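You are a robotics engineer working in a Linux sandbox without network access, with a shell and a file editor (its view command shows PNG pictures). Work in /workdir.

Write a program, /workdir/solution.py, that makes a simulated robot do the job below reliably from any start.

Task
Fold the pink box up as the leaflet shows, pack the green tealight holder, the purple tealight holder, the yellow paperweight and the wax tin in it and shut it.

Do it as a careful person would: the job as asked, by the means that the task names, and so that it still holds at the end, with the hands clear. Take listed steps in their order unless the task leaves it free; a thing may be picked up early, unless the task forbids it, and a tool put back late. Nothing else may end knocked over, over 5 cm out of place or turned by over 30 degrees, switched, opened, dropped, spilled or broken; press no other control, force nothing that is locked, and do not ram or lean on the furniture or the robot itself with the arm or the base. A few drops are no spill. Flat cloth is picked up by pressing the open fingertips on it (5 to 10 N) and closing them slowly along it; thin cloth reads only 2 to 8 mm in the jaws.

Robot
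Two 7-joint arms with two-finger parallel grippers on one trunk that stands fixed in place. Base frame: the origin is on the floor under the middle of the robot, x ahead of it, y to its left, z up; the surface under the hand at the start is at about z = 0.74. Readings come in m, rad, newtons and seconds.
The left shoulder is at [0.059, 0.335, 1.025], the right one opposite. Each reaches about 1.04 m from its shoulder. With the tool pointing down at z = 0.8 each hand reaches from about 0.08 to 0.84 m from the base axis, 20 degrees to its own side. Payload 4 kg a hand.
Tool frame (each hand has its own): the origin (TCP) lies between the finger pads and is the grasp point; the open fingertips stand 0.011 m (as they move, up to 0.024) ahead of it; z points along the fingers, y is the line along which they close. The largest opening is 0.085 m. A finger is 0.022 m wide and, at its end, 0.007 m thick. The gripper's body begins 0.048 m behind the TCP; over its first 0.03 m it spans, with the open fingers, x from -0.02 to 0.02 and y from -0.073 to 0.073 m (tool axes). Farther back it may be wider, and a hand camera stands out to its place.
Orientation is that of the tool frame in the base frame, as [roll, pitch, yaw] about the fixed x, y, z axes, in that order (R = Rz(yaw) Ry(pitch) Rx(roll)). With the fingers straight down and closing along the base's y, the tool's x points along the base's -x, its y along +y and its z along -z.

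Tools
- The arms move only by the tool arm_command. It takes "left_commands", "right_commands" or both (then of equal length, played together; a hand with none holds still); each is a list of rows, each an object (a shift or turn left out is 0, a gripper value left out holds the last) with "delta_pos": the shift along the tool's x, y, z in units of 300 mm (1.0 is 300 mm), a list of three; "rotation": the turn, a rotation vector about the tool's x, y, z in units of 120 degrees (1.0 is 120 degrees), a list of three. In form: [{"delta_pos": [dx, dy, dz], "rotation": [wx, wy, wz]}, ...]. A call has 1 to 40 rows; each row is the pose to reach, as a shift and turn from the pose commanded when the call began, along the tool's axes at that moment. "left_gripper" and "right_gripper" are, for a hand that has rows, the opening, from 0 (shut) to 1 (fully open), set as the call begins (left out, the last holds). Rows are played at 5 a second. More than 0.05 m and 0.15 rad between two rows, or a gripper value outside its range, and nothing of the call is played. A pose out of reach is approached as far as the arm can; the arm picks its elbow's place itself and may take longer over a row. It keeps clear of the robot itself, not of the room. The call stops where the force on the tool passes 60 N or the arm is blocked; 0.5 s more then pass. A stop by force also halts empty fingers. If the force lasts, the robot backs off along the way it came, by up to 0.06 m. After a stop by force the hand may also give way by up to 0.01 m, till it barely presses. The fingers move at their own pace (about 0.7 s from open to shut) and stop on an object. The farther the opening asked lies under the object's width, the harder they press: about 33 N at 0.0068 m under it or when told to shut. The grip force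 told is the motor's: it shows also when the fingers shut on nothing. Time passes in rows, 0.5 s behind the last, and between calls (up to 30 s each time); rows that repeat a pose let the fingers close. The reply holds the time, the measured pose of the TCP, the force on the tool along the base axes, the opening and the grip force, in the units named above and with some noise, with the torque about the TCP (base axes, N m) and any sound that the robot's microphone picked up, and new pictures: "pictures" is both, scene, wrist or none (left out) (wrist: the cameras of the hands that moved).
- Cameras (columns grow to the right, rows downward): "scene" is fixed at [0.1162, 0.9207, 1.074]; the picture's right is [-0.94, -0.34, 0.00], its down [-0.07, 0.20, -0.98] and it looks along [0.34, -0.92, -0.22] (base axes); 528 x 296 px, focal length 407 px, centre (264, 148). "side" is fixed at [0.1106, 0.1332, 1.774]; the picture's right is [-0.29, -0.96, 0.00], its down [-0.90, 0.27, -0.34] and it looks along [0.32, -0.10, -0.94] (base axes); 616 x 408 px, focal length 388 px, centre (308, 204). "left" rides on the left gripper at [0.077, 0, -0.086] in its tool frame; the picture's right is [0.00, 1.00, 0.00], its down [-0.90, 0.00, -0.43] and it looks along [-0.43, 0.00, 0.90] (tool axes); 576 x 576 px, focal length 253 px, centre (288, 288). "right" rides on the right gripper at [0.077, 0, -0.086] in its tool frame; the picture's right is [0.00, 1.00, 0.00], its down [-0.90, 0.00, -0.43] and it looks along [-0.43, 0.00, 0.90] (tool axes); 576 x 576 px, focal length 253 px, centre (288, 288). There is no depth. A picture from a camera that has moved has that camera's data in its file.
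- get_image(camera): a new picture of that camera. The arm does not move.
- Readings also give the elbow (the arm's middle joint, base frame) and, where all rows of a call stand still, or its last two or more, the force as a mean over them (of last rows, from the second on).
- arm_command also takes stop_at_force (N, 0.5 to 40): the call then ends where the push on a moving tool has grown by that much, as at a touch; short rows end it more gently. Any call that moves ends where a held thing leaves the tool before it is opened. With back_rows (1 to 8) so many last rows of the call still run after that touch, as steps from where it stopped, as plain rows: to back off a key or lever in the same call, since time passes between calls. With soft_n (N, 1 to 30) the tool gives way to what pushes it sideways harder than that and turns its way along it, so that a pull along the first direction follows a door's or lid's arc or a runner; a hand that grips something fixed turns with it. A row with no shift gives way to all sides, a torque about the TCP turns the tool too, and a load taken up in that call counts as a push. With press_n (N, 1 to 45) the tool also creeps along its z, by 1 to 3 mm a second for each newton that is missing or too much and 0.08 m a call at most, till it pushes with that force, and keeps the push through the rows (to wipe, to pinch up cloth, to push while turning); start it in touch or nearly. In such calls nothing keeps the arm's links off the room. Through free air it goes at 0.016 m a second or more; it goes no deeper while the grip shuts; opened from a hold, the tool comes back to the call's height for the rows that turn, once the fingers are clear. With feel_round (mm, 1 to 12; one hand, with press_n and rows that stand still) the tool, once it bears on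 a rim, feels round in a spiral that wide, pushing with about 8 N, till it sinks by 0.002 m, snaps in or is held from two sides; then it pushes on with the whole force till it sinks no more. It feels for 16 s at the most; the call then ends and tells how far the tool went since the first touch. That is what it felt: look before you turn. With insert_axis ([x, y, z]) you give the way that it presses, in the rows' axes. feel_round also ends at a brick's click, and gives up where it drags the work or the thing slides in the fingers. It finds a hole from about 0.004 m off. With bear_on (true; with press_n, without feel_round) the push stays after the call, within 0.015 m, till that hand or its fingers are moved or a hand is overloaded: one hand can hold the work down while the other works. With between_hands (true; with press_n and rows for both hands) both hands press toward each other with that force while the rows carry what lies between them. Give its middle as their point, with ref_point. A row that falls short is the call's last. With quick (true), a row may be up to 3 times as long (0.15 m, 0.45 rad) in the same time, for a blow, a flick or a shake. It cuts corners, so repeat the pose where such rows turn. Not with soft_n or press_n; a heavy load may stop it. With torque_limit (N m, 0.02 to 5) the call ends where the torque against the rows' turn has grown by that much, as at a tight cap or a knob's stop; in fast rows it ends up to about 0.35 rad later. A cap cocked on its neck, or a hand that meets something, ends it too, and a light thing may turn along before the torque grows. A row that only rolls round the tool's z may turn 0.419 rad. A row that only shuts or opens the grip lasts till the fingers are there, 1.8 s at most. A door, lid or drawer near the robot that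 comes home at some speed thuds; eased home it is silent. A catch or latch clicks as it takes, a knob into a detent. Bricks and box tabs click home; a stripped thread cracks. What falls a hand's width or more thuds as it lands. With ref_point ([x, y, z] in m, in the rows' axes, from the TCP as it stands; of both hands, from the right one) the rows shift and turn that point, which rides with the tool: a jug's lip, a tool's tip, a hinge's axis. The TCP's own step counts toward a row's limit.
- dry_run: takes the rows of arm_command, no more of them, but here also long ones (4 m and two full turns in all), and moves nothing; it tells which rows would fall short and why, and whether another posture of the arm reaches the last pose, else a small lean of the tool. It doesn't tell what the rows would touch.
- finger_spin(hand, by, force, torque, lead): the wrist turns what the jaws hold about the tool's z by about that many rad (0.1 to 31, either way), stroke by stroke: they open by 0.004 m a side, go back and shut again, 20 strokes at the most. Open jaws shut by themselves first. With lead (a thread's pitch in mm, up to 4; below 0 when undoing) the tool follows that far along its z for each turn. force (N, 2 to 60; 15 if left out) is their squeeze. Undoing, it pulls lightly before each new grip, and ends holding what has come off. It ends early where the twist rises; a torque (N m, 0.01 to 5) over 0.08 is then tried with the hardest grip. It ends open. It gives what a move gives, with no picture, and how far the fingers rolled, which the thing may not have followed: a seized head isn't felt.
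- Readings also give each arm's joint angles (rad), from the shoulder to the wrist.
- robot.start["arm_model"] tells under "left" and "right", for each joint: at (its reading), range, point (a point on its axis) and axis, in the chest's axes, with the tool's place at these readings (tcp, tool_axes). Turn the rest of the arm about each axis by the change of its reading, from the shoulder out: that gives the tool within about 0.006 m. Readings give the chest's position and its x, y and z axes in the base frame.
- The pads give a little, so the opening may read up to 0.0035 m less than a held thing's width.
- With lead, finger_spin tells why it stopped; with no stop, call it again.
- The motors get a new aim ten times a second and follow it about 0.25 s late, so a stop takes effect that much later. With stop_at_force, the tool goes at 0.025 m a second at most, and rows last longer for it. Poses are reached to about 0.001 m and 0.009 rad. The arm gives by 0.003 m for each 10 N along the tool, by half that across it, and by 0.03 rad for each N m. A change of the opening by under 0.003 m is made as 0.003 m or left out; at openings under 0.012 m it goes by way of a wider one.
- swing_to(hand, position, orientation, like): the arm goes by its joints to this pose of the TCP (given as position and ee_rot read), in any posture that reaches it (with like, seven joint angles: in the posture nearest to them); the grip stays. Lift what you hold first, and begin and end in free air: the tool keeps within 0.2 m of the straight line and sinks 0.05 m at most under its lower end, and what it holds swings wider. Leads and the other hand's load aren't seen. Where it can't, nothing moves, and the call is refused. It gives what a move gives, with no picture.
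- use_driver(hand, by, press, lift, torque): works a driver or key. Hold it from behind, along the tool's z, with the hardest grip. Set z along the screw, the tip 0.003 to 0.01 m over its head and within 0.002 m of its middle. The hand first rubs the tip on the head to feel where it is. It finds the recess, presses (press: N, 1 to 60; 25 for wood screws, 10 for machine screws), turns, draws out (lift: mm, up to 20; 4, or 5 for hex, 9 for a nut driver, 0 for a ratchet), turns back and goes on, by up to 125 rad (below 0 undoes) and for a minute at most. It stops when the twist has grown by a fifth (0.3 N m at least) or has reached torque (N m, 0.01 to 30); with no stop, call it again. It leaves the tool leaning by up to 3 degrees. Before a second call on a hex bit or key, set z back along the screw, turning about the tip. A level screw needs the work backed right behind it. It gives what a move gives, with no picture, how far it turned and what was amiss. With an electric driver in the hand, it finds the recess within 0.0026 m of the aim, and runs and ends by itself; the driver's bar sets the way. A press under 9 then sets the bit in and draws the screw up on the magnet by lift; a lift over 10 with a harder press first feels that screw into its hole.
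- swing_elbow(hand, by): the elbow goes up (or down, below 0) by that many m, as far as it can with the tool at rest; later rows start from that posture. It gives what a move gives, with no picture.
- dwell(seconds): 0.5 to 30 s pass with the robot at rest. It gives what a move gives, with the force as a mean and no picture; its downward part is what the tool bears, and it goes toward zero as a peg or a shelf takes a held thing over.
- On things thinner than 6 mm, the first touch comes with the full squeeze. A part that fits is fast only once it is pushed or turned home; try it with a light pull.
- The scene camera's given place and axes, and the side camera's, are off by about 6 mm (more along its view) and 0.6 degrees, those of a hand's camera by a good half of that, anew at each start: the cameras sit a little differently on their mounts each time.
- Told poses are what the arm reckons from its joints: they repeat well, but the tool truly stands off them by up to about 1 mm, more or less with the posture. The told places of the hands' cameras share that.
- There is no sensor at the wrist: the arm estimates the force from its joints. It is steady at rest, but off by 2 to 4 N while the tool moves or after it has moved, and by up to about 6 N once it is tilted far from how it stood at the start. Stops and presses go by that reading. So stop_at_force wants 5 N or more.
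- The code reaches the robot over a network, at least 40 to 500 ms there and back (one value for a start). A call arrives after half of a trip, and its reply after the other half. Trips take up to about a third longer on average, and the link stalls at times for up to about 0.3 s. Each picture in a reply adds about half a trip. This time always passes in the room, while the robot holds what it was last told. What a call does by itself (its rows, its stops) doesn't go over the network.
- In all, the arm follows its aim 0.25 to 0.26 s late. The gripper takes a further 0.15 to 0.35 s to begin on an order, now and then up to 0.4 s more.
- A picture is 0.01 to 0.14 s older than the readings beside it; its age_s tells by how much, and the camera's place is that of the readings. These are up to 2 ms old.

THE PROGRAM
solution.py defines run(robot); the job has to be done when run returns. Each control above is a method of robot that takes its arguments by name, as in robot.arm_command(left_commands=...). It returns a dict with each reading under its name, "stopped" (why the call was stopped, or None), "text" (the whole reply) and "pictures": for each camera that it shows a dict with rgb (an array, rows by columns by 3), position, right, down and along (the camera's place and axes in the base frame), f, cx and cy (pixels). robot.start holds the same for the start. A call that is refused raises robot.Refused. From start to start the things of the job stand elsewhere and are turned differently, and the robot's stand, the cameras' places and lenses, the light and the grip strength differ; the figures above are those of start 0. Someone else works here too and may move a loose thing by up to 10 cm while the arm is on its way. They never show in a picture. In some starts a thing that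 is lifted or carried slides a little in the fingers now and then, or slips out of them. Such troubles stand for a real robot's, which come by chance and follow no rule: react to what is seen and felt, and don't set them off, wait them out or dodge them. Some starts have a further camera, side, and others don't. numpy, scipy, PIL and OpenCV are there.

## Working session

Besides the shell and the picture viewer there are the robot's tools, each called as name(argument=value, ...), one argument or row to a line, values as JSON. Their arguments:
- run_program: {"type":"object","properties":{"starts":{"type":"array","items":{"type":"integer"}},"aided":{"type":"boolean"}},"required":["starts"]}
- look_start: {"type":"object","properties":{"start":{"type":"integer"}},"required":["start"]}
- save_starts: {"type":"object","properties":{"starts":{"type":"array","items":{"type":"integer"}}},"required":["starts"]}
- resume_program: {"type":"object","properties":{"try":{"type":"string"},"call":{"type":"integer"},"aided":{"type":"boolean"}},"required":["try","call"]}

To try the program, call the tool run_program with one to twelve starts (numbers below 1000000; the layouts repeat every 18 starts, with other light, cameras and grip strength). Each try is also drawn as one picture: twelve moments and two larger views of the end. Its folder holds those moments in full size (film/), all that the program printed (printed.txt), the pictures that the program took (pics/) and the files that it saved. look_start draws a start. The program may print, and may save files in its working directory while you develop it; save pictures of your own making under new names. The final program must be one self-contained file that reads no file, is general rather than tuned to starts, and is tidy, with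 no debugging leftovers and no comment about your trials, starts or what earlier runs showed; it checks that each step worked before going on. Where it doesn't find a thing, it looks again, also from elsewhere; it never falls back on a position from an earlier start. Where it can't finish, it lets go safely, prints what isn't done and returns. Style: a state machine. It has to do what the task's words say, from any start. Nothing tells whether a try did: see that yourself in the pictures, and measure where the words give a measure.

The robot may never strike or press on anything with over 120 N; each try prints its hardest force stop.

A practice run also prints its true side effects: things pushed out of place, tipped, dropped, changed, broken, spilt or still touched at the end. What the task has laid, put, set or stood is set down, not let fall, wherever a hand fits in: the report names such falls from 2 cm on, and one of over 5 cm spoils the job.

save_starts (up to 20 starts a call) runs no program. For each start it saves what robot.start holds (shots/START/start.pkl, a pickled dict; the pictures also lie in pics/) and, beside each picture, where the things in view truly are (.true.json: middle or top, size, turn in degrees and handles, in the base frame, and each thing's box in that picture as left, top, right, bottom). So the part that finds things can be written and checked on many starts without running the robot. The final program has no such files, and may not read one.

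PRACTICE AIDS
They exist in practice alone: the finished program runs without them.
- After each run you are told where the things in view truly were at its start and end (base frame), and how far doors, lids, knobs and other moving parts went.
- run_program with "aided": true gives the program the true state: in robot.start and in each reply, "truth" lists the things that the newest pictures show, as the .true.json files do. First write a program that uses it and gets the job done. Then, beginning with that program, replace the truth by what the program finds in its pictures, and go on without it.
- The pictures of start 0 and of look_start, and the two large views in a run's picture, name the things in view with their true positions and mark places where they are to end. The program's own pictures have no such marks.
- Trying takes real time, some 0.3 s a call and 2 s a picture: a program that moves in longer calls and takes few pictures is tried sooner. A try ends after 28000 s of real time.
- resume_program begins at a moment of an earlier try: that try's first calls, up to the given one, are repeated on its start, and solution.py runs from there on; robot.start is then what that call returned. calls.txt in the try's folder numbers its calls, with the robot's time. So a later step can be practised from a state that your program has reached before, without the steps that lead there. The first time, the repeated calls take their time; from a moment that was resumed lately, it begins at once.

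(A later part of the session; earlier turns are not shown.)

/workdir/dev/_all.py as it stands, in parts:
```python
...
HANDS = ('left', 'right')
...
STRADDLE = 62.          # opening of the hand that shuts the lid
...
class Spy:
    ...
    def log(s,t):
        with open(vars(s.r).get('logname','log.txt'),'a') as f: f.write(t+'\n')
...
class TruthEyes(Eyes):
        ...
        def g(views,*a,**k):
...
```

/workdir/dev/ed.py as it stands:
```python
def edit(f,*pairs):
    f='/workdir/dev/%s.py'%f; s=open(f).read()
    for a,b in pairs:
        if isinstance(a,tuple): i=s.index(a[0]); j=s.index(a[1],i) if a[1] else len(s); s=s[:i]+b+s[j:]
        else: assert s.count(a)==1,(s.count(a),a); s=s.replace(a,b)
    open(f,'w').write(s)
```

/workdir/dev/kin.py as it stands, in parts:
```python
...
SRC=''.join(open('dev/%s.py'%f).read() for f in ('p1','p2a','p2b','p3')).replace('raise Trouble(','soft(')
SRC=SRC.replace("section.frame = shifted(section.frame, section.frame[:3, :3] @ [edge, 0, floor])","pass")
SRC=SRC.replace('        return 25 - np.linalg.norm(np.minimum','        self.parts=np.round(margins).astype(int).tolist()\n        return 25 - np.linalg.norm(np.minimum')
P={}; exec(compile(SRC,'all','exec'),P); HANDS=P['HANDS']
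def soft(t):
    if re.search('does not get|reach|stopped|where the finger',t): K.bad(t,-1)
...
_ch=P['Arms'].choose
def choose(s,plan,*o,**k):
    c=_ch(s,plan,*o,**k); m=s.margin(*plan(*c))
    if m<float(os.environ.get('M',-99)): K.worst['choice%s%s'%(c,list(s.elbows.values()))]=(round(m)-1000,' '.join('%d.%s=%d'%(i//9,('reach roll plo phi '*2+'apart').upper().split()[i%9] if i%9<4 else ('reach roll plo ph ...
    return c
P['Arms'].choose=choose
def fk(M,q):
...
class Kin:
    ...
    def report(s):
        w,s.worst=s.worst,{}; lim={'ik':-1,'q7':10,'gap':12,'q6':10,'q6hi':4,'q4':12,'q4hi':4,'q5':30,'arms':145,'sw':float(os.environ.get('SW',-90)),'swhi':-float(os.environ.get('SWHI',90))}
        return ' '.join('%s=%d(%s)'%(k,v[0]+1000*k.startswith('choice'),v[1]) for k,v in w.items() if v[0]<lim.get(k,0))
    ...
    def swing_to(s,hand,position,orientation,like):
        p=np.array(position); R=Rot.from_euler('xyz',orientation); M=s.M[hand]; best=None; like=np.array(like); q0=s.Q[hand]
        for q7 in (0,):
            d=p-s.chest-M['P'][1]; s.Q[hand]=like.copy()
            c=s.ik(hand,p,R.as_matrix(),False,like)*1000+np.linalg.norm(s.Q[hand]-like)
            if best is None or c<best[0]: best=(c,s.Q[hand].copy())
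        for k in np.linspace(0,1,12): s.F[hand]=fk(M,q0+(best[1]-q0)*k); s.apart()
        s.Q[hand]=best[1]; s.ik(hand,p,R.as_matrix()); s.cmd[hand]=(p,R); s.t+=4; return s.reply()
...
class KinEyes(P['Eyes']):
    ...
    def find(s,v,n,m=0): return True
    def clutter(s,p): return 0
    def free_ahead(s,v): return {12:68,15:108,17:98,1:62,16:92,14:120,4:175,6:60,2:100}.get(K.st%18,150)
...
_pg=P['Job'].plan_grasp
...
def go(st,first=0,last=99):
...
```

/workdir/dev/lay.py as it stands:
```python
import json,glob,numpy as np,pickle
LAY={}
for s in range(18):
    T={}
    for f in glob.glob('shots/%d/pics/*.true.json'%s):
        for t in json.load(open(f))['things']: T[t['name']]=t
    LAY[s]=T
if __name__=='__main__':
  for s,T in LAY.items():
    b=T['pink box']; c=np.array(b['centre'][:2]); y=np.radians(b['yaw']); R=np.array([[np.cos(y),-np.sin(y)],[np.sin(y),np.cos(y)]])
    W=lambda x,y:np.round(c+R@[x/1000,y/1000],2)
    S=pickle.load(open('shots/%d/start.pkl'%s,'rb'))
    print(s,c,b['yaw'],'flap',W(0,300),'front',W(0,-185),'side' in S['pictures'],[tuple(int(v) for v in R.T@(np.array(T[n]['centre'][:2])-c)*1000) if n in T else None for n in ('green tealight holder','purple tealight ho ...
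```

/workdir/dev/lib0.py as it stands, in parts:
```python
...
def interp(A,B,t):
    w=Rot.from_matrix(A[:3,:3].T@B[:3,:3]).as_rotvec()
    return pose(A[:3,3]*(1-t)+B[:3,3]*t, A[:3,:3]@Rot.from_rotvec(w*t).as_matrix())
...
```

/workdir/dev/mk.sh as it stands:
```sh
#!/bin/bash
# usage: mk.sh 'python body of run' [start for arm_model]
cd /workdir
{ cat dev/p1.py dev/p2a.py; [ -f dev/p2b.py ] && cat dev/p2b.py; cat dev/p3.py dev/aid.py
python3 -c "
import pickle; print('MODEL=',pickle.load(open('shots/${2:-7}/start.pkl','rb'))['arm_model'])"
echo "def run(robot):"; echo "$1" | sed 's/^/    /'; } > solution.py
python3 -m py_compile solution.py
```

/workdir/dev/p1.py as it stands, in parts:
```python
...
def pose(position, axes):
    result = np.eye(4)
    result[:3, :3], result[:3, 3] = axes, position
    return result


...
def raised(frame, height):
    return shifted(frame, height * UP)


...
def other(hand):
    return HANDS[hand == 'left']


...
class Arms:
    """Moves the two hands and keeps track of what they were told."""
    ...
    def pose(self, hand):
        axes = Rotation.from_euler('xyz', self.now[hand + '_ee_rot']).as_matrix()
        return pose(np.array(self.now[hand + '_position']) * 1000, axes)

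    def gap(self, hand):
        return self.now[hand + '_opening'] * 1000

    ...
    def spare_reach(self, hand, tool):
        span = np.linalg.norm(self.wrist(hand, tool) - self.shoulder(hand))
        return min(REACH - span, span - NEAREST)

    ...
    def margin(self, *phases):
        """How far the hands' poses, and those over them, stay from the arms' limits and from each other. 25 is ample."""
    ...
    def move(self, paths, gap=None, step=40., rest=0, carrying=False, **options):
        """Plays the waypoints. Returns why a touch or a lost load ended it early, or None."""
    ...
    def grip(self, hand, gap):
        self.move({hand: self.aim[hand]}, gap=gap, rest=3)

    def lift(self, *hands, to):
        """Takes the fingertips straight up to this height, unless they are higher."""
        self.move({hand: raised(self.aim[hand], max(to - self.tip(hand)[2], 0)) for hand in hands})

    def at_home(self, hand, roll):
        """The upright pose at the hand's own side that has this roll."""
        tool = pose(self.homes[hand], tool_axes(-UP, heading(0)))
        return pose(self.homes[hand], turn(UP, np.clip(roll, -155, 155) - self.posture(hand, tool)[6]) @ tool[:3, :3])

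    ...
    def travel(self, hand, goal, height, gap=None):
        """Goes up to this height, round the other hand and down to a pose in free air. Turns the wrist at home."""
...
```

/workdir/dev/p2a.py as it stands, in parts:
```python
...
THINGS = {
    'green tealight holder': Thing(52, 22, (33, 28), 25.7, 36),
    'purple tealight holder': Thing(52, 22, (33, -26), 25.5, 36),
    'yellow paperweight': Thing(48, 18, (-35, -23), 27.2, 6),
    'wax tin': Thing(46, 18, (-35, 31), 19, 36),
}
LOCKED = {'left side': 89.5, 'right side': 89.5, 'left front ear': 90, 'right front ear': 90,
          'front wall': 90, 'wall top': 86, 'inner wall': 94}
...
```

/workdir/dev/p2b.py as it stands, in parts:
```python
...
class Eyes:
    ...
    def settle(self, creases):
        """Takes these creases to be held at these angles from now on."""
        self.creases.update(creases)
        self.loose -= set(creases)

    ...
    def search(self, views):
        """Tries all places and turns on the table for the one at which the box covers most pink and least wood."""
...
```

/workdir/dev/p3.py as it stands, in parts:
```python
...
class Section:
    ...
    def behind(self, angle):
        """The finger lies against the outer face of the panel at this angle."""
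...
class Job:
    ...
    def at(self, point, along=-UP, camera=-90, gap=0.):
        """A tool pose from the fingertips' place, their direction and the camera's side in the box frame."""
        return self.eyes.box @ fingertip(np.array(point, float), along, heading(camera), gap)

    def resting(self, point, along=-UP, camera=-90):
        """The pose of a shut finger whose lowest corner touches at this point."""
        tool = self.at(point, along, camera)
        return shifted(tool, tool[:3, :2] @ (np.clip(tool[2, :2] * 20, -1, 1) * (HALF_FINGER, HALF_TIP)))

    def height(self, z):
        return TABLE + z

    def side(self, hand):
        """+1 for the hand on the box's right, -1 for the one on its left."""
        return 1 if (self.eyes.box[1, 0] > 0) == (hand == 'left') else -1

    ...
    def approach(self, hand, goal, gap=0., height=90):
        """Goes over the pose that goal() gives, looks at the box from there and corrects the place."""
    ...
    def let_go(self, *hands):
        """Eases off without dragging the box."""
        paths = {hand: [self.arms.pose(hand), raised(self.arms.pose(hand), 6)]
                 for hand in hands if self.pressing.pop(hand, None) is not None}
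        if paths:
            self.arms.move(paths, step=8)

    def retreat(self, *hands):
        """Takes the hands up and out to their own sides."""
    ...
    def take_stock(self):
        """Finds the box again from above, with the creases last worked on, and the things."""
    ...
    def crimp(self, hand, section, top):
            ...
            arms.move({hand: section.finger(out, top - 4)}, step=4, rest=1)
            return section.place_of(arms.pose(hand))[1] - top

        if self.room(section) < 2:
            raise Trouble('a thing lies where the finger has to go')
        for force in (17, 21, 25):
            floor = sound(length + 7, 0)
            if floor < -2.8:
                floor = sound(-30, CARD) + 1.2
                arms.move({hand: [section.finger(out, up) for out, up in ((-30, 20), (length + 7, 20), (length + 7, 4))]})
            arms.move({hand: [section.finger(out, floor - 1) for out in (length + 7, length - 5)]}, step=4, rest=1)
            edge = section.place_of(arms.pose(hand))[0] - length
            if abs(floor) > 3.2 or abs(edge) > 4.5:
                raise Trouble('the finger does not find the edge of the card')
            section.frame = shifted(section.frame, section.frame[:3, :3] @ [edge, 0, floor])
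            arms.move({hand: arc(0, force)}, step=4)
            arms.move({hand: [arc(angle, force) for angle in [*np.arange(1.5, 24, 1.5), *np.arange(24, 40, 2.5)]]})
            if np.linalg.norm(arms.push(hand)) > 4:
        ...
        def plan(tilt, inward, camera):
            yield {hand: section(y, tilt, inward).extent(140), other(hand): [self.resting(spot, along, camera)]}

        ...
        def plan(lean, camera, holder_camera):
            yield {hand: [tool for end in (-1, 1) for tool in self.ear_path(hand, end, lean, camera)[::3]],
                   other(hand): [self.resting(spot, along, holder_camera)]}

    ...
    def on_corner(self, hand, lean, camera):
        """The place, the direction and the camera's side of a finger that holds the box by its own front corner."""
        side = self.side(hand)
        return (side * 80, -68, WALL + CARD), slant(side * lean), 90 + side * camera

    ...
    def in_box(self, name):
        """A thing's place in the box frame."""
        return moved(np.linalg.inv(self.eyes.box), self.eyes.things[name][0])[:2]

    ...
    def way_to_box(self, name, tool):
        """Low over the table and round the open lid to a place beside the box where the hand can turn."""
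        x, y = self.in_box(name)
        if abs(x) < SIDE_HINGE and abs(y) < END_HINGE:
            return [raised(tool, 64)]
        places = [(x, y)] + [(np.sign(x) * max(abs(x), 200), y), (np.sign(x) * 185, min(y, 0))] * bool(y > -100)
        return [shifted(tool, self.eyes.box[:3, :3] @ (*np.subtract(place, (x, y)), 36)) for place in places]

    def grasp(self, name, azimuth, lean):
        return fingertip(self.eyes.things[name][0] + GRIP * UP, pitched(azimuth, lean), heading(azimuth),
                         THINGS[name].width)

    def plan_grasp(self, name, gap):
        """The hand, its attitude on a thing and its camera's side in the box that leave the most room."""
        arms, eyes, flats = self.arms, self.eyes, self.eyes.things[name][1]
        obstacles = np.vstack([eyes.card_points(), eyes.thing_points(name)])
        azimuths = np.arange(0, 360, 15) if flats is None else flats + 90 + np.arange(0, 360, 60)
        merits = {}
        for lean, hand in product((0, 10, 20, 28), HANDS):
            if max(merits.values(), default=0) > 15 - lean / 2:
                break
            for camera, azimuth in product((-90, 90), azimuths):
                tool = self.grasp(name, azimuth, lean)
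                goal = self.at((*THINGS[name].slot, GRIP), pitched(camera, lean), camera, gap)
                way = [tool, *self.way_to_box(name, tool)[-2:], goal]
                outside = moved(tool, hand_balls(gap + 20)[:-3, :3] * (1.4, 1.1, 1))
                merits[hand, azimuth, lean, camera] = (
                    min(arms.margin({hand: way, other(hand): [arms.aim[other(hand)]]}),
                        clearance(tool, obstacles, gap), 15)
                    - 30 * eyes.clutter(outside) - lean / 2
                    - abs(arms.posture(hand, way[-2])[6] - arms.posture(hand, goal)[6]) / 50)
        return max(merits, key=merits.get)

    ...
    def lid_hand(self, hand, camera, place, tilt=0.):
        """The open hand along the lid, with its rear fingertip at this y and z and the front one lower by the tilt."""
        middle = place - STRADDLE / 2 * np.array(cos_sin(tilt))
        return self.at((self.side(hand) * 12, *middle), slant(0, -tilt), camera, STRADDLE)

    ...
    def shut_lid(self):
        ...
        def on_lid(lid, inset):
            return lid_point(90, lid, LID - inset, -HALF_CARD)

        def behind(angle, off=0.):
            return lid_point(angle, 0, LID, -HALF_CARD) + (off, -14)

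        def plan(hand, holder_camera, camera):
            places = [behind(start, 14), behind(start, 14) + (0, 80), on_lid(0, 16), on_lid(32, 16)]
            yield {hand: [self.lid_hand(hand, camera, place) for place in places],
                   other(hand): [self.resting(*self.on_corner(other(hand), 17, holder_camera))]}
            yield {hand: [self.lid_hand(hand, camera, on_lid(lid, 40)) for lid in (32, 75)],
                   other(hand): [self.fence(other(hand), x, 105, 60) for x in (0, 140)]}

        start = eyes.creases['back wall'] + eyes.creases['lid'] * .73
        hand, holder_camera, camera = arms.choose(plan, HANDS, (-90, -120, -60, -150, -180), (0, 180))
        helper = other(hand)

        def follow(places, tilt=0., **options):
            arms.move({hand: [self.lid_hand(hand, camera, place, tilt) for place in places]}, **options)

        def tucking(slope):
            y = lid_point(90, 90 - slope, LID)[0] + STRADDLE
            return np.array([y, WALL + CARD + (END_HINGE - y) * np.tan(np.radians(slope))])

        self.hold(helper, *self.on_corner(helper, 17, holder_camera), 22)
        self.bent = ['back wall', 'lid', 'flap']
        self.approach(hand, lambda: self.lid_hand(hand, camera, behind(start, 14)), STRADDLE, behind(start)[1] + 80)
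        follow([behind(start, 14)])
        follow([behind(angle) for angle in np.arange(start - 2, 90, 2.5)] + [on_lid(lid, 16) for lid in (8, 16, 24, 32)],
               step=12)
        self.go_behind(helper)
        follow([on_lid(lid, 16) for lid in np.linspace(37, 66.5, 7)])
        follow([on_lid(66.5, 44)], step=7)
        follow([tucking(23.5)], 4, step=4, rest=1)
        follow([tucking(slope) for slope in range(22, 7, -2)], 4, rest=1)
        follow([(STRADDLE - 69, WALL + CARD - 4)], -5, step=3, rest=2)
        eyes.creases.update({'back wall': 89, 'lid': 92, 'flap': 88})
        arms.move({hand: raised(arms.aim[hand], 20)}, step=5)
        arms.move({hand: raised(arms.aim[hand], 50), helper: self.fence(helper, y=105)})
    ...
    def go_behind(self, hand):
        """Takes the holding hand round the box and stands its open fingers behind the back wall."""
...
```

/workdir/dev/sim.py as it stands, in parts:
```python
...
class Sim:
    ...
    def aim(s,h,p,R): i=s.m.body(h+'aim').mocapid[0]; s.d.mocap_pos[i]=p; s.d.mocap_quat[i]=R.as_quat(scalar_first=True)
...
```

```bash
cd /workdir && sed -i 's/floor = sound(-30, CARD) + 1.2/floor = sound(-12, CARD) + 1.2/; s/((-30, 20), (length + 7, 20)/((-12, 20), (length + 7, 20)/' dev/p3.py && python3 - <<'E'
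s=open('/workdir/dev/kin.py').read()
s=s.replace("P={}; exec(","SRC=SRC.replace('if floor < -2.8:','if floor < -9:')\nP={}; exec(",1)
s=s.replace("    return c\n","""    if os.environ.get('ALT') and m<-5:
        keep=s.elbows
        for h in HANDS:
            c2=_ch(s,plan,[h],*o[1:],**k); m2=s.margin(*plan(*c2)); print(K.st,c2,s.elbows,round(m2),s.parts)
        s.elbows=keep
    return c
""",1)
open('/workdir/dev/kin.py','w').write(s)
E
cat > /tmp/t.py <<'E'
import sys,os; sys.path.insert(0,'dev')
import kin
from kin import *
src=[l for l in SRC.split('\n')]
orig=P['Arms'].margin
def pg(s,n,g):
    if n[:3]=='gre':
        A=s.arms
        for az in (47,-133,0):
            t=s.grasp(n,az,0); goal=s.at((33,28,7),-P['UP'],90 if az!=-133 else -90,g); print(az,A.margin({'left':[t,*s.way_to_box(n,t)[-2:],goal],'right':[A.aim['right']]}),A.parts)
    return kin._pg(s,n,g)
P['Job'].plan_grasp=pg
os.environ['ALT']='1'
print(go(12,15,15)); print(go(15,15,15))
E
python3 /tmp/t.py
```

```text
47 3.4814679831304147 [57, 44, 49, 83, 223, 3, 114, 111, 168]
-133 3.4814679831304147 [57, 82, 49, 83, 223, 3, 114, 111, 142]
0 3.4814679831304147 [57, 65, 49, 83, 223, 3, 114, 111, 168]
12 ('left', -180, 0) {'left': 25, 'right': 5} -94 [49, 150, 132, 72, 159, 25, 109, 103, 0, 97, 146, 119, 93, 7, 140, 136, 31, -90]
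12 ('right', -150, 0) {'left': 25, 'right': 45} -40 [-36, 61, 134, 36, 210, 89, 52, 161, 2, 174, 56, 113, 94, 62, 63, 88, 83, 34]
12 t=787 | drag 60
      15:ik=-251(circle<travel) q6hi=0(approach<shut_lid) q4=2(circle<travel) arms=7(circle<travel)
47 25.0 [83, 44, 61, 92, 223, 25, 114, 111, 156]
-133 25.0 [83, 78, 61, 92, 223, 25, 114, 111, 150]
0 25.0 [83, 70, 61, 92, 223, 25, 114, 111, 156]
15 ('left', -90, 0) {'left': 25, 'right': 45} -90 [51, 147, 129, 73, 207, 71, 104, 109, -5, 127, 150, 109, 101, 13, 158, 140, 29, -86]
15 ('right', -90, 0) {'left': 25, 'right': 25} -29 [-29, 62, 114, 38, 174, 21, 44, 170, 32, 188, 57, 88, 115, 68, 72, 86, 82, 34]
15 t=771 | drag 100
      15:arms=91(circle<travel) ik=-187(circle<travel) q6hi=0(approach<shut_lid) q4=2(circle<travel)
```

```bash
cd /workdir && python3 - <<'E'
import sys; sys.path.insert(0,'dev')
from ed import edit
edit('p3',
("other(hand): [arms.aim[other(hand)]]}),","other(hand): [arms.at_home(other(hand), 0)]}),"),
("- 30 * eyes.clutter(outside) - lean / 2\n","- 30 * eyes.clutter(outside) - lean / 2 - max(-self.side(hand) * self.in_box(name)[0], 0) / 15\n"),
("""        def plan(hand, holder_camera, camera):
            places = [behind(start, 14), behind(start, 14) + (0, 80), on_lid(0, 16), on_lid(32, 16)]
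            yield {hand: [self.lid_hand(hand, camera, place) for place in places],
                   other(hand): [self.resting(*self.on_corner(other(hand), 17, holder_camera))]}
""","""        def plan(tilt, lean, hand, holder_camera, camera):
            first = self.lid_hand(hand, camera, behind(start, 14), tilt)
            yield {hand: [first, raised(first, 80)] + [self.lid_hand(hand, camera, on_lid(lid, 16)) for lid in (0, 32)],
                   other(hand): [self.resting(*self.on_corner(other(hand), lean, holder_camera))]}
"""),
("hand, holder_camera, camera = arms.choose(plan, HANDS, (-90, -120, -60, -150, -180), (0, 180))","tilt, lean, hand, holder_camera, camera = arms.choose(plan, (0, 12), (17, 26), HANDS, (-90, -135, -180), (0, 180))"),
("self.on_corner(helper, 17, holder_camera), 22)","self.on_corner(helper, lean, holder_camera), 22)"),
(("        self.approach(hand, lambda: self.lid_hand(hand, camera, behind(start, 14))","        self.go_behind(helper)"),'''        self.approach(hand, lambda: self.lid_hand(hand, camera, behind(start, 14), tilt), STRADDLE, behind(start)[1] + 80)
        follow([behind(start, 14)], tilt)
        arms.move({hand: [self.lid_hand(hand, camera, behind(angle), np.interp(angle, [start, 80], [tilt, 0]))
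                          for angle in np.arange(start - 2, 90, 2.5)]}, step=12)
        follow([on_lid(lid, 16) for lid in (8, 16, 24, 32)], step=12)
'''),
)
s=open('dev/kin.py').read()
s=s.replace("    if os.environ.get('ALT') and m<-5:","    if 0:")
open('dev/kin.py','w').write(s)
E
time M=8 OMP_NUM_THREADS=1 python3 dev/kin.py 0 16 2>&1 | sed 's/np.float64//g; s/np.int64//g' | tail -60
```

```text
0 t=767 | drag 0
1 t=771 | drag 35
2 t=795 | drag 20
3 t=795 | drag 105
      15:q4hi=2(go_behind<shut_lid)
4 t=791 | drag 140
5 t=779 | drag 130
      15:q4hi=2(go_behind<shut_lid)
6 t=759 | drag 0
7 t=785 | drag 80
8 t=810 | drag 140
9 t=762 | drag 100
      15:q4hi=1(go_behind<shut_lid)
10 t=801 | drag 140
11 t=797 | drag 120
12 t=793 | drag 60
13 t=790 | drag 135
14 t=783 | drag 100
15 t=782 | drag 100
16 t=777 | drag 20
17 t=787 | drag 90
      15:q4hi=3(go_behind<shut_lid)
real	2m1.016s
user	3m48.618s
sys	0m0.227s
```

```bash
cd /workdir && python3 - <<'E'
import sys; sys.path.insert(0,'dev')
from ed import edit
edit('p3',
("(self.side(hand) * 60, -15, 8)","(self.side(hand) * 30, -5, 30)"),
("self.at((0, 330 - way, 0))","self.at((0, 313 - way, 0))"),
("min(4 * min(wings), flap, 20) - way / 20","min(4 * min(wings), flap, 12) - way / 20"),
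)
E
time M=5 OMP_NUM_THREADS=1 python3 dev/kin.py 0 16 $(seq 0 53) 2>&1 | sed 's/np.float64//g; s/np.int64//g' | tr '\n' '~' | sed 's/~  */ /g' | tr '~' '\n' | awk '{ if (NF>5) print; else printf "%s:%s ", $1, $5 }'
```

```text
0:0 1:20 2:0 3:80 4:140 5:100 6:0 7:50 8:115 9:75 10:125 11:90 12:60 13:105 14:75 15:100 16:0 17:75 18:0 19:30 20:0 21:85 22:120 23:125 24:0 25:25 26:85 27:85 28:140 29:75 30 t=786 | drag 60 12:ik=-30(circle<travel) q4=2(circle<travel)
31:85 32 t=762 | 5:arms=138(crimp<lock_front) drag 70
33 t=793 | drag 100 12:ik=-28(circle<travel) q4=2(circle<travel)
34 t=777 | 5:q6=-5(lock_front) drag 20
35:80 36:0 37:20 38:0 39:65 40:140 41:135 42:0 43:0 44:115 45 t=760 | 5:q6=8(lock_front) drag 65
46:120 47:110 48:60 49:110 50:95 51:100 52 t=761 | 5:q6=9(lock_front) drag 0
53:85 
real	5m43.850s
user	11m11.338s
sys	0m0.314s
```

```bash
cd /workdir && python3 - <<'E'
import sys; sys.path.insert(0,'dev')
from ed import edit
edit('p3',
("            arms.travel(hand, raised(self.grasp(name, azimuth, lean), 68), self.height(190), gap)\n",
"""            hover = raised(self.grasp(name, azimuth, lean), 68)
            arms.travel(hand, hover, self.height(190 if arms.spare_reach(hand, raised(hover, 120)) > 0 else 90), gap)
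"""),
("    def seek(self, name):",'''    def withdraw(self):
        """Lets go of whatever the hands pinch or press and takes them out of the way, as far as that works."""
        arms = self.arms
        for hand in HANDS:
            with suppress(Trouble, arms.robot.Refused):
                arms.aim[hand] = arms.pose(hand)
                if 1 < arms.gap(hand) < 22:
                    arms.grip(hand, arms.gap(hand) + 18)
        for hand in sorted(HANDS, key=lambda hand: hand in self.pressing):
            with suppress(Trouble, arms.robot.Refused):
                self.let_go(hand)
                arms.lift(hand, to=self.height(100))
            with suppress(Trouble, arms.robot.Refused):
                self.retreat(hand)

    def seek(self, name):'''),
("""        for name in THINGS:
            eyes.find(views, name)

""","""        for name in THINGS:
            eyes.find(views, name)
        self.retreat(*HANDS)

"""))
edit('p1',("from functools import","from contextlib import suppress\nfrom functools import"))
edit('aid',
("if 'held thing' not in l: print('  !#%d'%s.n,who,l[:150])","if not re.search('held thing|stops so far|heard: (click|nothing)|joints allow',l): print('  !#%d'%s.n,who[:30],l[:130])"),
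("if attempt and k: job.take_stock(); job.retreat(*HANDS)","if attempt and k: job.take_stock()"),
("robot.report() if local else ''); job.retreat(*HANDS)","robot.report() if local else ''); job.withdraw()"),
("    def clutter(s,p): return 0\n","    def clutter(s,p): return 0\n    def free_ahead(s,v): return 110\n"),
("    for n in ('match',","    fa=E.free_ahead\n    def g(v): r=fa(v); spy.log('   V free %s'%r); return r\n    E.free_ahead=g\n    for n in ('match',"),
("if first>5: E.settle(LOCKED)","if first>5: E.settle(LOCKED)\n    job.retreat(*HANDS)"),
)
E
dev/mk.sh 'dev_run(robot,tries=2)'
(OMP_NUM_THREADS=1 python3 dev/loc.py 0 16 12 > /tmp/l12.out 2>&1 &) ; (OMP_NUM_THREADS=1 python3 dev/loc.py 0 16 3 > /tmp/l3.out 2>&1 &) ; sleep 200; cat /tmp/l12.out /tmp/l3.out | cut -c1-220
```

```text
=== start 12
0 #19 t=25  
1 #43 t=65  
2 #67 t=105  
3 #94 t=143  
4 #123 t=183 Ls=67 Rs=67 LF=88 RF=88 LB=88 RB=88 [0.5646, -0.0314, 0.7415] -42.2 0 
5 #171 t=256 Ls=89 Rs=89 LF=90 RF=90 LB=88 RB=88 fw=89 top=89 in=90 [0.5639, -0.0323, 0.7415] -42.2 0 
6 #187 t=275  
7 #212 t=317  
8 #235 t=357  
9 #259 t=396  
10 #281 t=427 Ls=90 Rs=90 LF=90 RF=90 LB=88 RB=88 fw=89 top=90 in=89 bw=35 lid=3 flap=56 Lw=92 Rw=91 [0.4969, -0.1098, 0.7415] -41.3 0 
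11 #300 t=449  
12 #319 t=473  
13 #337 t=494  
14 #355 t=513  
15 #384 t=560  
16 #389 t=566 Ls=89 Rs=89 LF=90 RF=90 LB=89 RB=89 fw=89 top=89 in=90 bw=88 lid=93 flap=87 Lw=92 Rw=92 [0.4959, -0.1121, 0.7415] -41.0 0 
Ls=89 Rs=89 LF=90 RF=90 LB=89 RB=89 fw=89 top=89 in=90 bw=88 lid=93 flap=87 Lw=92 Rw=92 [0.4959, -0.1121, 0.7415] -41.0 0 [('gre', [33.0, 28.0, 14.0], 0), ('pur', [32.0, -25.0, 14.0], 0), ('yel', [-35.0, -23.0, 12.0], 0)
168 s
=== start 3
0 #19 t=25  
1 #42 t=60  
2 #66 t=98  
3 #93 t=134  
4 #120 t=170 Ls=67 Rs=67 LF=88 RF=88 LB=88 RB=88 [0.4433, 0.0161, 0.7415] -95.0 0 
5 #168 t=243 Ls=89 Rs=90 LF=90 RF=90 LB=88 RB=88 fw=89 top=89 in=90 [0.4423, 0.0161, 0.7415] -95.1 0 
6 #185 t=264  
7 #210 t=305  
8 #234 t=345  
9 #257 t=382  
10 #279 t=415 Ls=90 Rs=90 LF=90 RF=90 LB=88 RB=88 fw=89 top=90 in=89 bw=38 flap=55 Lw=91 Rw=91 [0.365, 0.0218, 0.7415] -94.8 0 
11 #298 t=438  
12 #317 t=459  
13 #335 t=482  
14 #353 t=502  
15 #382 t=548  
16 #387 t=554 Ls=89 Rs=89 LF=90 RF=90 LB=89 RB=89 fw=89 top=89 in=90 bw=88 lid=92 flap=87 Lw=91 Rw=91 [0.3639, 0.0222, 0.7415] -94.8 0 
Ls=89 Rs=89 LF=90 RF=90 LB=89 RB=89 fw=89 top=89 in=90 bw=88 lid=92 flap=87 Lw=91 Rw=91 [0.3639, 0.0222, 0.7415] -94.8 0 [('gre', [33.0, 28.0, 14.0], 0), ('pur', [33.0, -26.0, 14.0], 0), ('yel', [-35.0, -23.0, 12.0], 0),
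159 s
```

run_program(
  starts=[7,12,1,0],
  aided=true,
)

```text
start 7: the program ran to its end; ended at 650 s after 288 calls; force stops 0; side effects: none; picture: runs/045_start7/film.png
truly, at the start (base frame, m): pink box middle [0.427, 0.036, 0.741], turned -103.0 degrees; green tealight holder middle [0.514, 0.244, 0.751], turned 124.0 degrees; pink box inside top [0.429, 0.035, 0.743], turned -103.0 degrees; purple tealight holder middle [0.476, -0.268, 0.751], turned -67.0 degrees; yellow paperweight middle [0.383, -0.204, 0.749], turned 157.0 degrees; wax tin middle [0.367, 0.279, 0.749], turned -1.0 degrees; pink box right back ear middle [0.495, -0.094, 0.741], turned to 0.0 degrees (shut 90.0, open 0.0); pink box right lid wing middle [0.59, -0.106, 0.741], turned to 0.0 degrees (shut 90.0, open 0.0); pink box left side middle [0.453, 0.144, 0.741], turned to 0.0 degrees (shut 90.0, open 0.0); pink box left front ear middle [0.358, 0.166, 0.741], turned to -0.0 degrees (shut 90.0, open 0.0); pink box left back ear middle [0.546, 0.122, 0.741], turned to 0.0 degrees (shut 90.0, open 0.0); pink box right side middle [0.402, -0.073, 0.741], turned to 0.0 degrees (shut 90.0, open 0.0); pink box back wall middle [0.521, 0.014, 0.741], turned to -0.0 degrees (shut 90.0, open 0.0); pink box lid middle [0.61, -0.007, 0.741], turned to 0.0 degrees (shut 90.0, open 0.0); pink box left lid wing middle [0.635, 0.09, 0.741], turned to 0.0 degrees (shut 90.0, open 0.0); pink box lid flap middle [0.694, -0.027, 0.741], turned to 0.0 degrees (shut 90.0, open 0.0)
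truly, at the end (base frame, m): pink box middle [0.362, 0.044, 0.742], turned -103.0 degrees; green tealight holder middle [0.449, 0.28, 0.751], turned 121.0 degrees; pink box inside top [0.364, 0.044, 0.743], turned -103.0 degrees; purple tealight holder middle [0.476, -0.268, 0.751], turned -67.0 degrees; yellow paperweight middle [0.383, -0.204, 0.749], turned 157.0 degrees; wax tin middle [0.367, 0.279, 0.749], turned -1.0 degrees; pink box left side middle [0.382, 0.129, 0.766], turned to 88.9 degrees (shut 90.0, open 0.0); pink box right lid wing middle [0.529, -0.078, 0.76], turned to 94.4 degrees (shut 90.0, open 0.0); pink box right back ear middle [0.416, -0.03, 0.767], turned to 87.8 degrees (shut 90.0, open 0.0); pink box right side middle [0.342, -0.04, 0.766], turned to 88.9 degrees (shut 90.0, open 0.0); pink box left front ear middle [0.309, 0.116, 0.767], turned to 89.6 degrees (shut 90.0, open 0.0); pink box left back ear middle [0.444, 0.086, 0.767], turned to 85.5 degrees (shut 90.0, open 0.0); pink box wall top middle [0.296, 0.06, 0.791], turned to 83.8 degrees (shut 90.0, open 0.0); pink box inner wall middle [0.299, 0.059, 0.767], turned to 95.3 degrees (shut 90.0, open 0.0); pink box front wall middle [0.292, 0.061, 0.766], turned to 89.4 degrees (shut 90.0, open 0.0); pink box left lid wing middle [0.566, 0.08, 0.76], turned to 89.9 degrees (shut 90.0, open 0.0)
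truly, parts that move: pink box right back ear turns from 90 (shut) to 0 (open) degrees: 0 at the start, -3.1 to 164.8 on the way, 87.8 at the end; pink box right lid wing turns from 90 (shut) to 0 (open) degrees: 0 at the start, 0 to 171.7 on the way, 94.4 at the end; pink box left side turns from 90 (shut) to 0 (open) degrees: 0 at the start, 0 to 135.8 on the way, 88.9 at the end; pink box left front ear turns from 90 (shut) to 0 (open) degrees: -0 at the start, -2.3 to 161.5 on the way, 89.6 at the end; pink box left back ear turns from 90 (shut) to 0 (open) degrees: 0 at the start, -2.3 to 161.7 on the way, 85.5 at the end; pink box right side turns from 90 (shut) to 0 (open) degrees: 0 at the start, 0 to 136.3 on the way, 88.9 at the end; pink box back wall turns from 90 (shut) to 0 (open) degrees: -0 at the start, -1.3 to 0.2 on the way, -0.1 at the end; pink box lid turns from 90 (shut) to 0 (open) degrees: 0 at the start, -0.1 to 0.2 on the way, 0.1 at the end
0#29 1#53 2#77 3#106 4#132 5#180 6#197 7 fold one wing #219 TROUBLE the left wing stands at 57 degrees Ls=89 Rs=89 LF=90 RF=90 LB=86 RB=88 fw=89 top=84 in=95 Lw=90 [0.38, 0.045, 0.742] -103.0 0 
7#233 8 fold the other wing #253 TROUBLE the right wing stands at 57 degrees Ls=89 Rs=89 LF=90 RF=90 LB=86 RB=88 fw=89 top=84 in=95 Lw=90 Rw=90 [0.375, 0.044, 0.742] -104.0 0 
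8 fold the other wing #281 TROUBLE the right wing stands at 56 degrees Ls=89 Rs=89 LF=90 RF=90 LB=86 RB=88 fw=89 top=84 in=95 Lw=90 Rw=94 [0.369, 0.044, 0.742] -103.0 0

start 12: the program ran to its end; ended at 949 s after 410 calls; force stops 0; side effects: none; picture: runs/045_start12/film.png
truly, at the start (base frame, m): pink box middle [0.565, -0.034, 0.741], turned -43.0 degrees; green tealight holder middle [0.388, 0.23, 0.751], turned -157.0 degrees; pink box inside top [0.566, -0.033, 0.743], turned -43.0 degrees; purple tealight holder middle [0.829, -0.171, 0.751], turned 38.0 degrees; yellow paperweight middle [0.651, -0.186, 0.749], turned -83.0 degrees; wax tin middle [0.445, 0.1, 0.749], turned -133.0 degrees; pink box left back ear middle [0.549, 0.112, 0.741], turned to 0.0 degrees (shut 90.0, open 0.0); pink box left lid wing middle [0.621, 0.174, 0.741], turned to 0.0 degrees (shut 90.0, open 0.0); pink box left side middle [0.483, 0.042, 0.741], turned to 0.0 degrees (shut 90.0, open 0.0); pink box inner wall middle [0.461, -0.145, 0.741], turned to -0.0 degrees (shut 90.0, open 0.0); pink box right front ear middle [0.579, -0.181, 0.741], turned to -0.0 degrees (shut 90.0, open 0.0); pink box wall top middle [0.48, -0.125, 0.741], turned to -0.0 degrees (shut 90.0, open 0.0); pink box front wall middle [0.499, -0.104, 0.741], turned to -0.0 degrees (shut 90.0, open 0.0); pink box lid middle [0.692, 0.103, 0.741], turned to -0.0 degrees (shut 90.0, open 0.0); pink box back wall middle [0.63, 0.037, 0.741], turned to -0.0 degrees (shut 90.0, open 0.0); pink box lid flap middle [0.751, 0.166, 0.741], turned to 0.0 degrees (shut 90.0, open 0.0)
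truly, at the end (base frame, m): pink box middle [0.514, -0.092, 0.741], turned -42.0 degrees; green tealight holder middle [0.56, -0.092, 0.754], turned -139.0 degrees; pink box inside top [0.515, -0.091, 0.743], turned -42.0 degrees; purple tealight holder middle [0.519, -0.13, 0.754], turned 100.0 degrees; yellow paperweight middle [0.466, -0.088, 0.752], turned -132.0 degrees; wax tin middle [0.509, -0.046, 0.752], turned -115.0 degrees; pink box wall top middle [0.468, -0.144, 0.791], turned to 84.9 degrees (shut 90.0, open 0.0); pink box lid middle [0.517, -0.089, 0.788], turned to 92.3 degrees (shut 90.0, open 0.0); pink box inner wall middle [0.471, -0.141, 0.767], turned to 94.3 degrees (shut 90.0, open 0.0); pink box front wall middle [0.466, -0.146, 0.766], turned to 89.4 degrees (shut 90.0, open 0.0); pink box lid flap middle [0.473, -0.138, 0.766], turned to 87.9 degrees (shut 90.0, open 0.0); pink box right front ear middle [0.511, -0.182, 0.766], turned to 89.6 degrees (shut 90.0, open 0.0); pink box left front ear middle [0.425, -0.105, 0.766], turned to 89.6 degrees (shut 90.0, open 0.0); pink box right lid wing middle [0.577, -0.145, 0.77], turned to 89.0 degrees (shut 90.0, open 0.0); pink box right side middle [0.579, -0.15, 0.766], turned to 89.4 degrees (shut 90.0, open 0.0); pink box left lid wing middle [0.454, -0.035, 0.77], turned to 89.0 degrees (shut 90.0, open 0.0)
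truly, parts that move: pink box left back ear turns from 90 (shut) to 0 (open) degrees: 0 at the start, -4.1 to 162.8 on the way, 89.6 at the end; pink box left lid wing turns from 90 (shut) to 0 (open) degrees: 0 at the start, 0 to 172 on the way, 89 at the end; pink box left side turns from 90 (shut) to 0 (open) degrees: 0 at the start, 0 to 136.8 on the way, 89.4 at the end; pink box inner wall turns from 90 (shut) to 0 (open) degrees: -0 at the start, -2 to 134.1 on the way, 94.3 at the end; pink box right front ear turns from 90 (shut) to 0 (open) degrees: -0 at the start, -1.3 to 161.5 on the way, 89.6 at the end; pink box wall top turns from 90 (shut) to 0 (open) degrees: -0 at the start, -1.6 to 87.1 on the way, 84.9 at the end; pink box front wall turns from 90 (shut) to 0 (open) degrees: -0 at the start, -0.1 to 90.6 on the way, 89.4 at the end; pink box lid turns from 90 (shut) to 0 (open) degrees: -0 at the start, -0.1 to 92.3 on the way, 92.3 at the end
0#19 1#43 2#67 3#94 4#123 5#176 6#192 7 fold one wing #214 TROUBLE the left wing stands at 57 degrees Ls=89 Rs=89 LF=90 RF=90 LB=87 RB=87 fw=89 top=86 in=94 Lw=90 [0.523, -0.084, 0.742] -42.0 0 
7#228 8#252 9#276 10#298 11#317 12#336 13#355 14#374 15#405 16#410 Ls=89 Rs=89 LF=90 RF=90 LB=90 RB=90 fw=89 top=85 in=94 bw=90 lid=92 flap=88 Lw=89 Rw=89 [0.514, -0.092, 0.741] -42.0 0 [('gre', [36.0, 30.0, 14.0], 0), ('pur', [30.0, -26.0, 14.0], 0), ('yel', [-37.0, -30.0, 12.0], 0), ('wax', [-33.0, 30.0, 12.0], 0)]

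start 1: the program ran to its end; ended at 950 s after 392 calls; force stops 0; side effects: none; picture: runs/045_start1/film.png
truly, at the start (base frame, m): pink box middle [0.383, -0.089, 0.741], turned -72.0 degrees; green tealight holder middle [0.327, 0.182, 0.751], turned -39.0 degrees; pink box inside top [0.385, -0.089, 0.743], turned -72.0 degrees; purple tealight holder middle [0.329, -0.328, 0.751], turned -175.0 degrees; yellow paperweight middle [0.472, -0.32, 0.749], turned -117.0 degrees; wax tin middle [0.45, 0.141, 0.749], turned 143.0 degrees; pink box left lid wing middle [0.533, 0.065, 0.741], turned to 0.0 degrees (shut 90.0, open 0.0); pink box left back ear middle [0.44, 0.046, 0.741], turned to 0.0 degrees (shut 90.0, open 0.0); pink box lid middle [0.561, -0.031, 0.741], turned to -0.0 degrees (shut 90.0, open 0.0); pink box lid flap middle [0.643, -0.005, 0.741], turned to 0.0 degrees (shut 90.0, open 0.0); pink box back wall middle [0.474, -0.06, 0.741], turned to -0.0 degrees (shut 90.0, open 0.0); pink box left side middle [0.348, 0.016, 0.741], turned to 0.0 degrees (shut 90.0, open 0.0); pink box right lid wing middle [0.595, -0.126, 0.741], turned to 0.0 degrees (shut 90.0, open 0.0); pink box right back ear middle [0.508, -0.165, 0.741], turned to 0.0 degrees (shut 90.0, open 0.0); pink box right side middle [0.417, -0.195, 0.741], turned to 0.0 degrees (shut 90.0, open 0.0); pink box right front ear middle [0.325, -0.225, 0.741], turned to -0.0 degrees (shut 90.0, open 0.0)
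truly, at the end (base frame, m): pink box middle [0.365, -0.081, 0.741], turned -76.0 degrees; green tealight holder middle [0.327, 0.182, 0.751], turned -39.0 degrees; pink box inside top [0.367, -0.08, 0.743], turned -76.0 degrees; purple tealight holder middle [0.329, -0.328, 0.751], turned -175.0 degrees; yellow paperweight middle [0.472, -0.32, 0.749], turned -117.0 degrees; wax tin middle [0.45, 0.141, 0.749], turned 143.0 degrees; pink box left lid wing middle [0.509, 0.039, 0.808], turned to 89.9 degrees (shut 90.0, open 0.0); pink box right side middle [0.386, -0.165, 0.766], turned to 89.0 degrees (shut 90.0, open 0.0); pink box left back ear middle [0.419, -0.006, 0.766], turned to 86.5 degrees (shut 90.0, open 0.0); folded teal t-shirt middle [0.396, -0.545, 0.771], turned -89.0 degrees; pink box left side middle [0.345, 0.004, 0.766], turned to 89.0 degrees (shut 90.0, open 0.0); folded teal t-shirt middle [0.399, -0.54, 0.75], turned -91.0 degrees; pink box right front ear middle [0.312, -0.153, 0.767], turned to 89.6 degrees (shut 90.0, open 0.0); pink box right back ear middle [0.447, -0.122, 0.766], turned to 86.5 degrees (shut 90.0, open 0.0); pink box lid flap middle [0.593, -0.025, 0.845], turned to 50.8 degrees (shut 90.0, open 0.0); pink box right lid wing middle [0.548, -0.121, 0.808], turned to 89.8 degrees (shut 90.0, open 0.0)
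truly, parts that move: pink box left lid wing turns from 90 (shut) to 0 (open) degrees: 0 at the start, 0 to 171.8 on the way, 89.9 at the end; pink box left back ear turns from 90 (shut) to 0 (open) degrees: 0 at the start, -2.7 to 161.7 on the way, 86.5 at the end; pink box lid turns from 90 (shut) to 0 (open) degrees: -0 at the start, -0.1 to 36 on the way, 16.9 at the end; pink box lid flap turns from 90 (shut) to 0 (open) degrees: 0 at the start, 0 to 107.9 on the way, 50.8 at the end; pink box back wall turns from 90 (shut) to 0 (open) degrees: -0 at the start, -1.4 to 17.3 on the way, 16 at the end; pink box left side turns from 90 (shut) to 0 (open) degrees: 0 at the start, 0 to 136 on the way, 89 at the end; pink box right lid wing turns from 90 (shut) to 0 (open) degrees: 0 at the start, 0 to 171.3 on the way, 89.8 at the end; pink box right back ear turns from 90 (shut) to 0 (open) degrees: 0 at the start, -1.5 to 160.8 on the way, 86.5 at the end
0#19 1#43 2#67 3#94 4#123 5 roll the front wall over the ears #168 TROUBLE the left hand finds no hold at the expected height Ls=70 Rs=66 LF=88 RF=87 LB=86 RB=86 fw=3 top=2 in=80 bw=-1 [0.441, -0.065, 0.746] -74.0 3 
5#234 6#250 7#273 8 fold the other wing #294 TROUBLE the right wing stands at 56 degrees Ls=89 Rs=89 LF=90 RF=90 LB=83 RB=81 fw=89 top=85 in=94 Lw=90 Rw=90 [0.371, -0.073, 0.742] -75.0 0 
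8#308 9#333 10 raise the back wall #352 TROUBLE the back wall stands at 15 degrees Ls=89 Rs=89 LF=90 RF=90 LB=83 RB=86 fw=89 top=85 in=94 lid=21 flap=52 Lw=90 Rw=90 [0.366, -0.075, 0.742] -74.0 0 
10 raise the back wall #385 TROUBLE the back wall stands at 19 degrees Ls=89 Rs=89 LF=90 RF=90 LB=85 RB=86 fw=89 top=85 in=94 bw=12 lid=17 flap=51 Lw=90 Rw=90 [0.368, -0.079, 0.742] -76.0 1

start 0: the program ran to its end; ended at 525 s after 242 calls; force stops 0; side effects: none; picture: runs/045_start0/film.png
truly, at the start (base frame, m): pink box middle [0.583, 0.092, 0.741], turned 104.0 degrees; green tealight holder middle [0.561, 0.36, 0.751], turned -7.0 degrees; pink box inside top [0.581, 0.092, 0.743], turned 104.0 degrees; purple tealight holder middle [0.29, -0.112, 0.751], turned -128.0 degrees; yellow paperweight middle [0.519, -0.205, 0.749], turned -38.0 degrees; wax tin middle [0.362, 0.289, 0.749], turned 115.0 degrees; pink box right back ear middle [0.463, 0.176, 0.741], turned to 0.0 degrees (shut 90.0, open 0.0); pink box left lid wing middle [0.423, -0.052, 0.741], turned to 0.0 degrees (shut 90.0, open 0.0); pink box right side middle [0.556, 0.2, 0.741], turned to 0.0 degrees (shut 90.0, open 0.0); pink box left back ear middle [0.518, -0.039, 0.741], turned to 0.0 degrees (shut 90.0, open 0.0); pink box right lid wing middle [0.374, 0.142, 0.741], turned to 0.0 degrees (shut 90.0, open 0.0); pink box lid middle [0.402, 0.046, 0.741], turned to 0.0 degrees (shut 90.0, open 0.0); pink box right front ear middle [0.65, 0.224, 0.741], turned to -0.0 degrees (shut 90.0, open 0.0); pink box back wall middle [0.49, 0.068, 0.741], turned to -0.0 degrees (shut 90.0, open 0.0); pink box lid flap middle [0.318, 0.024, 0.741], turned to 0.0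 degrees (shut 90.0, open 0.0); pink box left side middle [0.61, -0.016, 0.741], turned to 0.0 degrees (shut 90.0, open 0.0)
truly, at the end (base frame, m): pink box middle [0.572, 0.092, 0.742], turned 105.0 degrees; green tealight holder middle [0.561, 0.36, 0.751], turned -7.0 degrees; pink box inside top [0.57, 0.091, 0.743], turned 105.0 degrees; purple tealight holder middle [0.29, -0.112, 0.751], turned -128.0 degrees; yellow paperweight middle [0.519, -0.205, 0.749], turned -38.0 degrees; wax tin middle [0.362, 0.289, 0.749], turned 115.0 degrees; pink box left lid wing middle [0.415, -0.056, 0.742], turned to 0.6 degrees (shut 90.0, open 0.0); pink box left back ear middle [0.52, 0.016, 0.766], turned to 85.4 degrees (shut 90.0, open 0.0); pink box right side middle [0.549, 0.175, 0.766], turned to 89.9 degrees (shut 90.0, open 0.0); pink box left side middle [0.595, 0.008, 0.766], turned to 89.9 degrees (shut 90.0, open 0.0); pink box right back ear middle [0.49, 0.13, 0.766], turned to 88.7 degrees (shut 90.0, open 0.0); pink box lid middle [0.391, 0.042, 0.741], turned to 0.1 degrees (shut 90.0, open 0.0); pink box back wall middle [0.479, 0.066, 0.742], turned to -0.1 degrees (shut 90.0, open 0.0); pink box right front ear middle [0.623, 0.165, 0.766], turned to 89.6 degrees (shut 90.0, open 0.0); pink box lid flap middle [0.308, 0.019, 0.742], turned to 0.1 degrees (shut 90.0, open 0.0); pink box right lid wing middle [0.367, 0.119, 0.76], turned to 94.2 degrees (shut 90.0, open 0.0)
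truly, parts that move: pink box right back ear turns from 90 (shut) to 0 (open) degrees: 0 at the start, -2.6 to 163.8 on the way, 88.7 at the end; pink box left lid wing turns from 90 (shut) to 0 (open) degrees: 0 at the start, 0 to 0.6 on the way, 0.6 at the end; pink box right side turns from 90 (shut) to 0 (open) degrees: 0 at the start, 0 to 135.9 on the way, 89.9 at the end; pink box left back ear turns from 90 (shut) to 0 (open) degrees: 0 at the start, -1.4 to 161.5 on the way, 85.4 at the end; pink box right lid wing turns from 90 (shut) to 0 (open) degrees: 0 at the start, 0 to 172 on the way, 94.2 at the end; pink box lid turns from 90 (shut) to 0 (open) degrees: 0 at the start, -0.1 to 0.2 on the way, 0.1 at the end; pink box right front ear turns from 90 (shut) to 0 (open) degrees: -0 at the start, -2.6 to 160.5 on the way, 89.6 at the end; pink box back wall turns from 90 (shut) to 0 (open) degrees: -0 at the start, -0.7 to 0.4 on the way, -0.1 at the end
0#29 1#53 2#78 3#105 4#131 5#181 6#188 7 fold one wing #208 TROUBLE the right wing stands at 56 degrees Ls=90 Rs=90 LF=90 RF=90 LB=85 RB=89 fw=89 top=89 in=90 Rw=89 [0.578, 0.093, 0.742] 106.0 0 
7 fold one wing #235 TROUBLE the right wing stands at 56 degrees Ls=90 Rs=90 LF=90 RF=90 LB=85 RB=89 fw=89 top=89 in=90 Rw=94 [0.575, 0.092, 0.742] 105.0 0
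```

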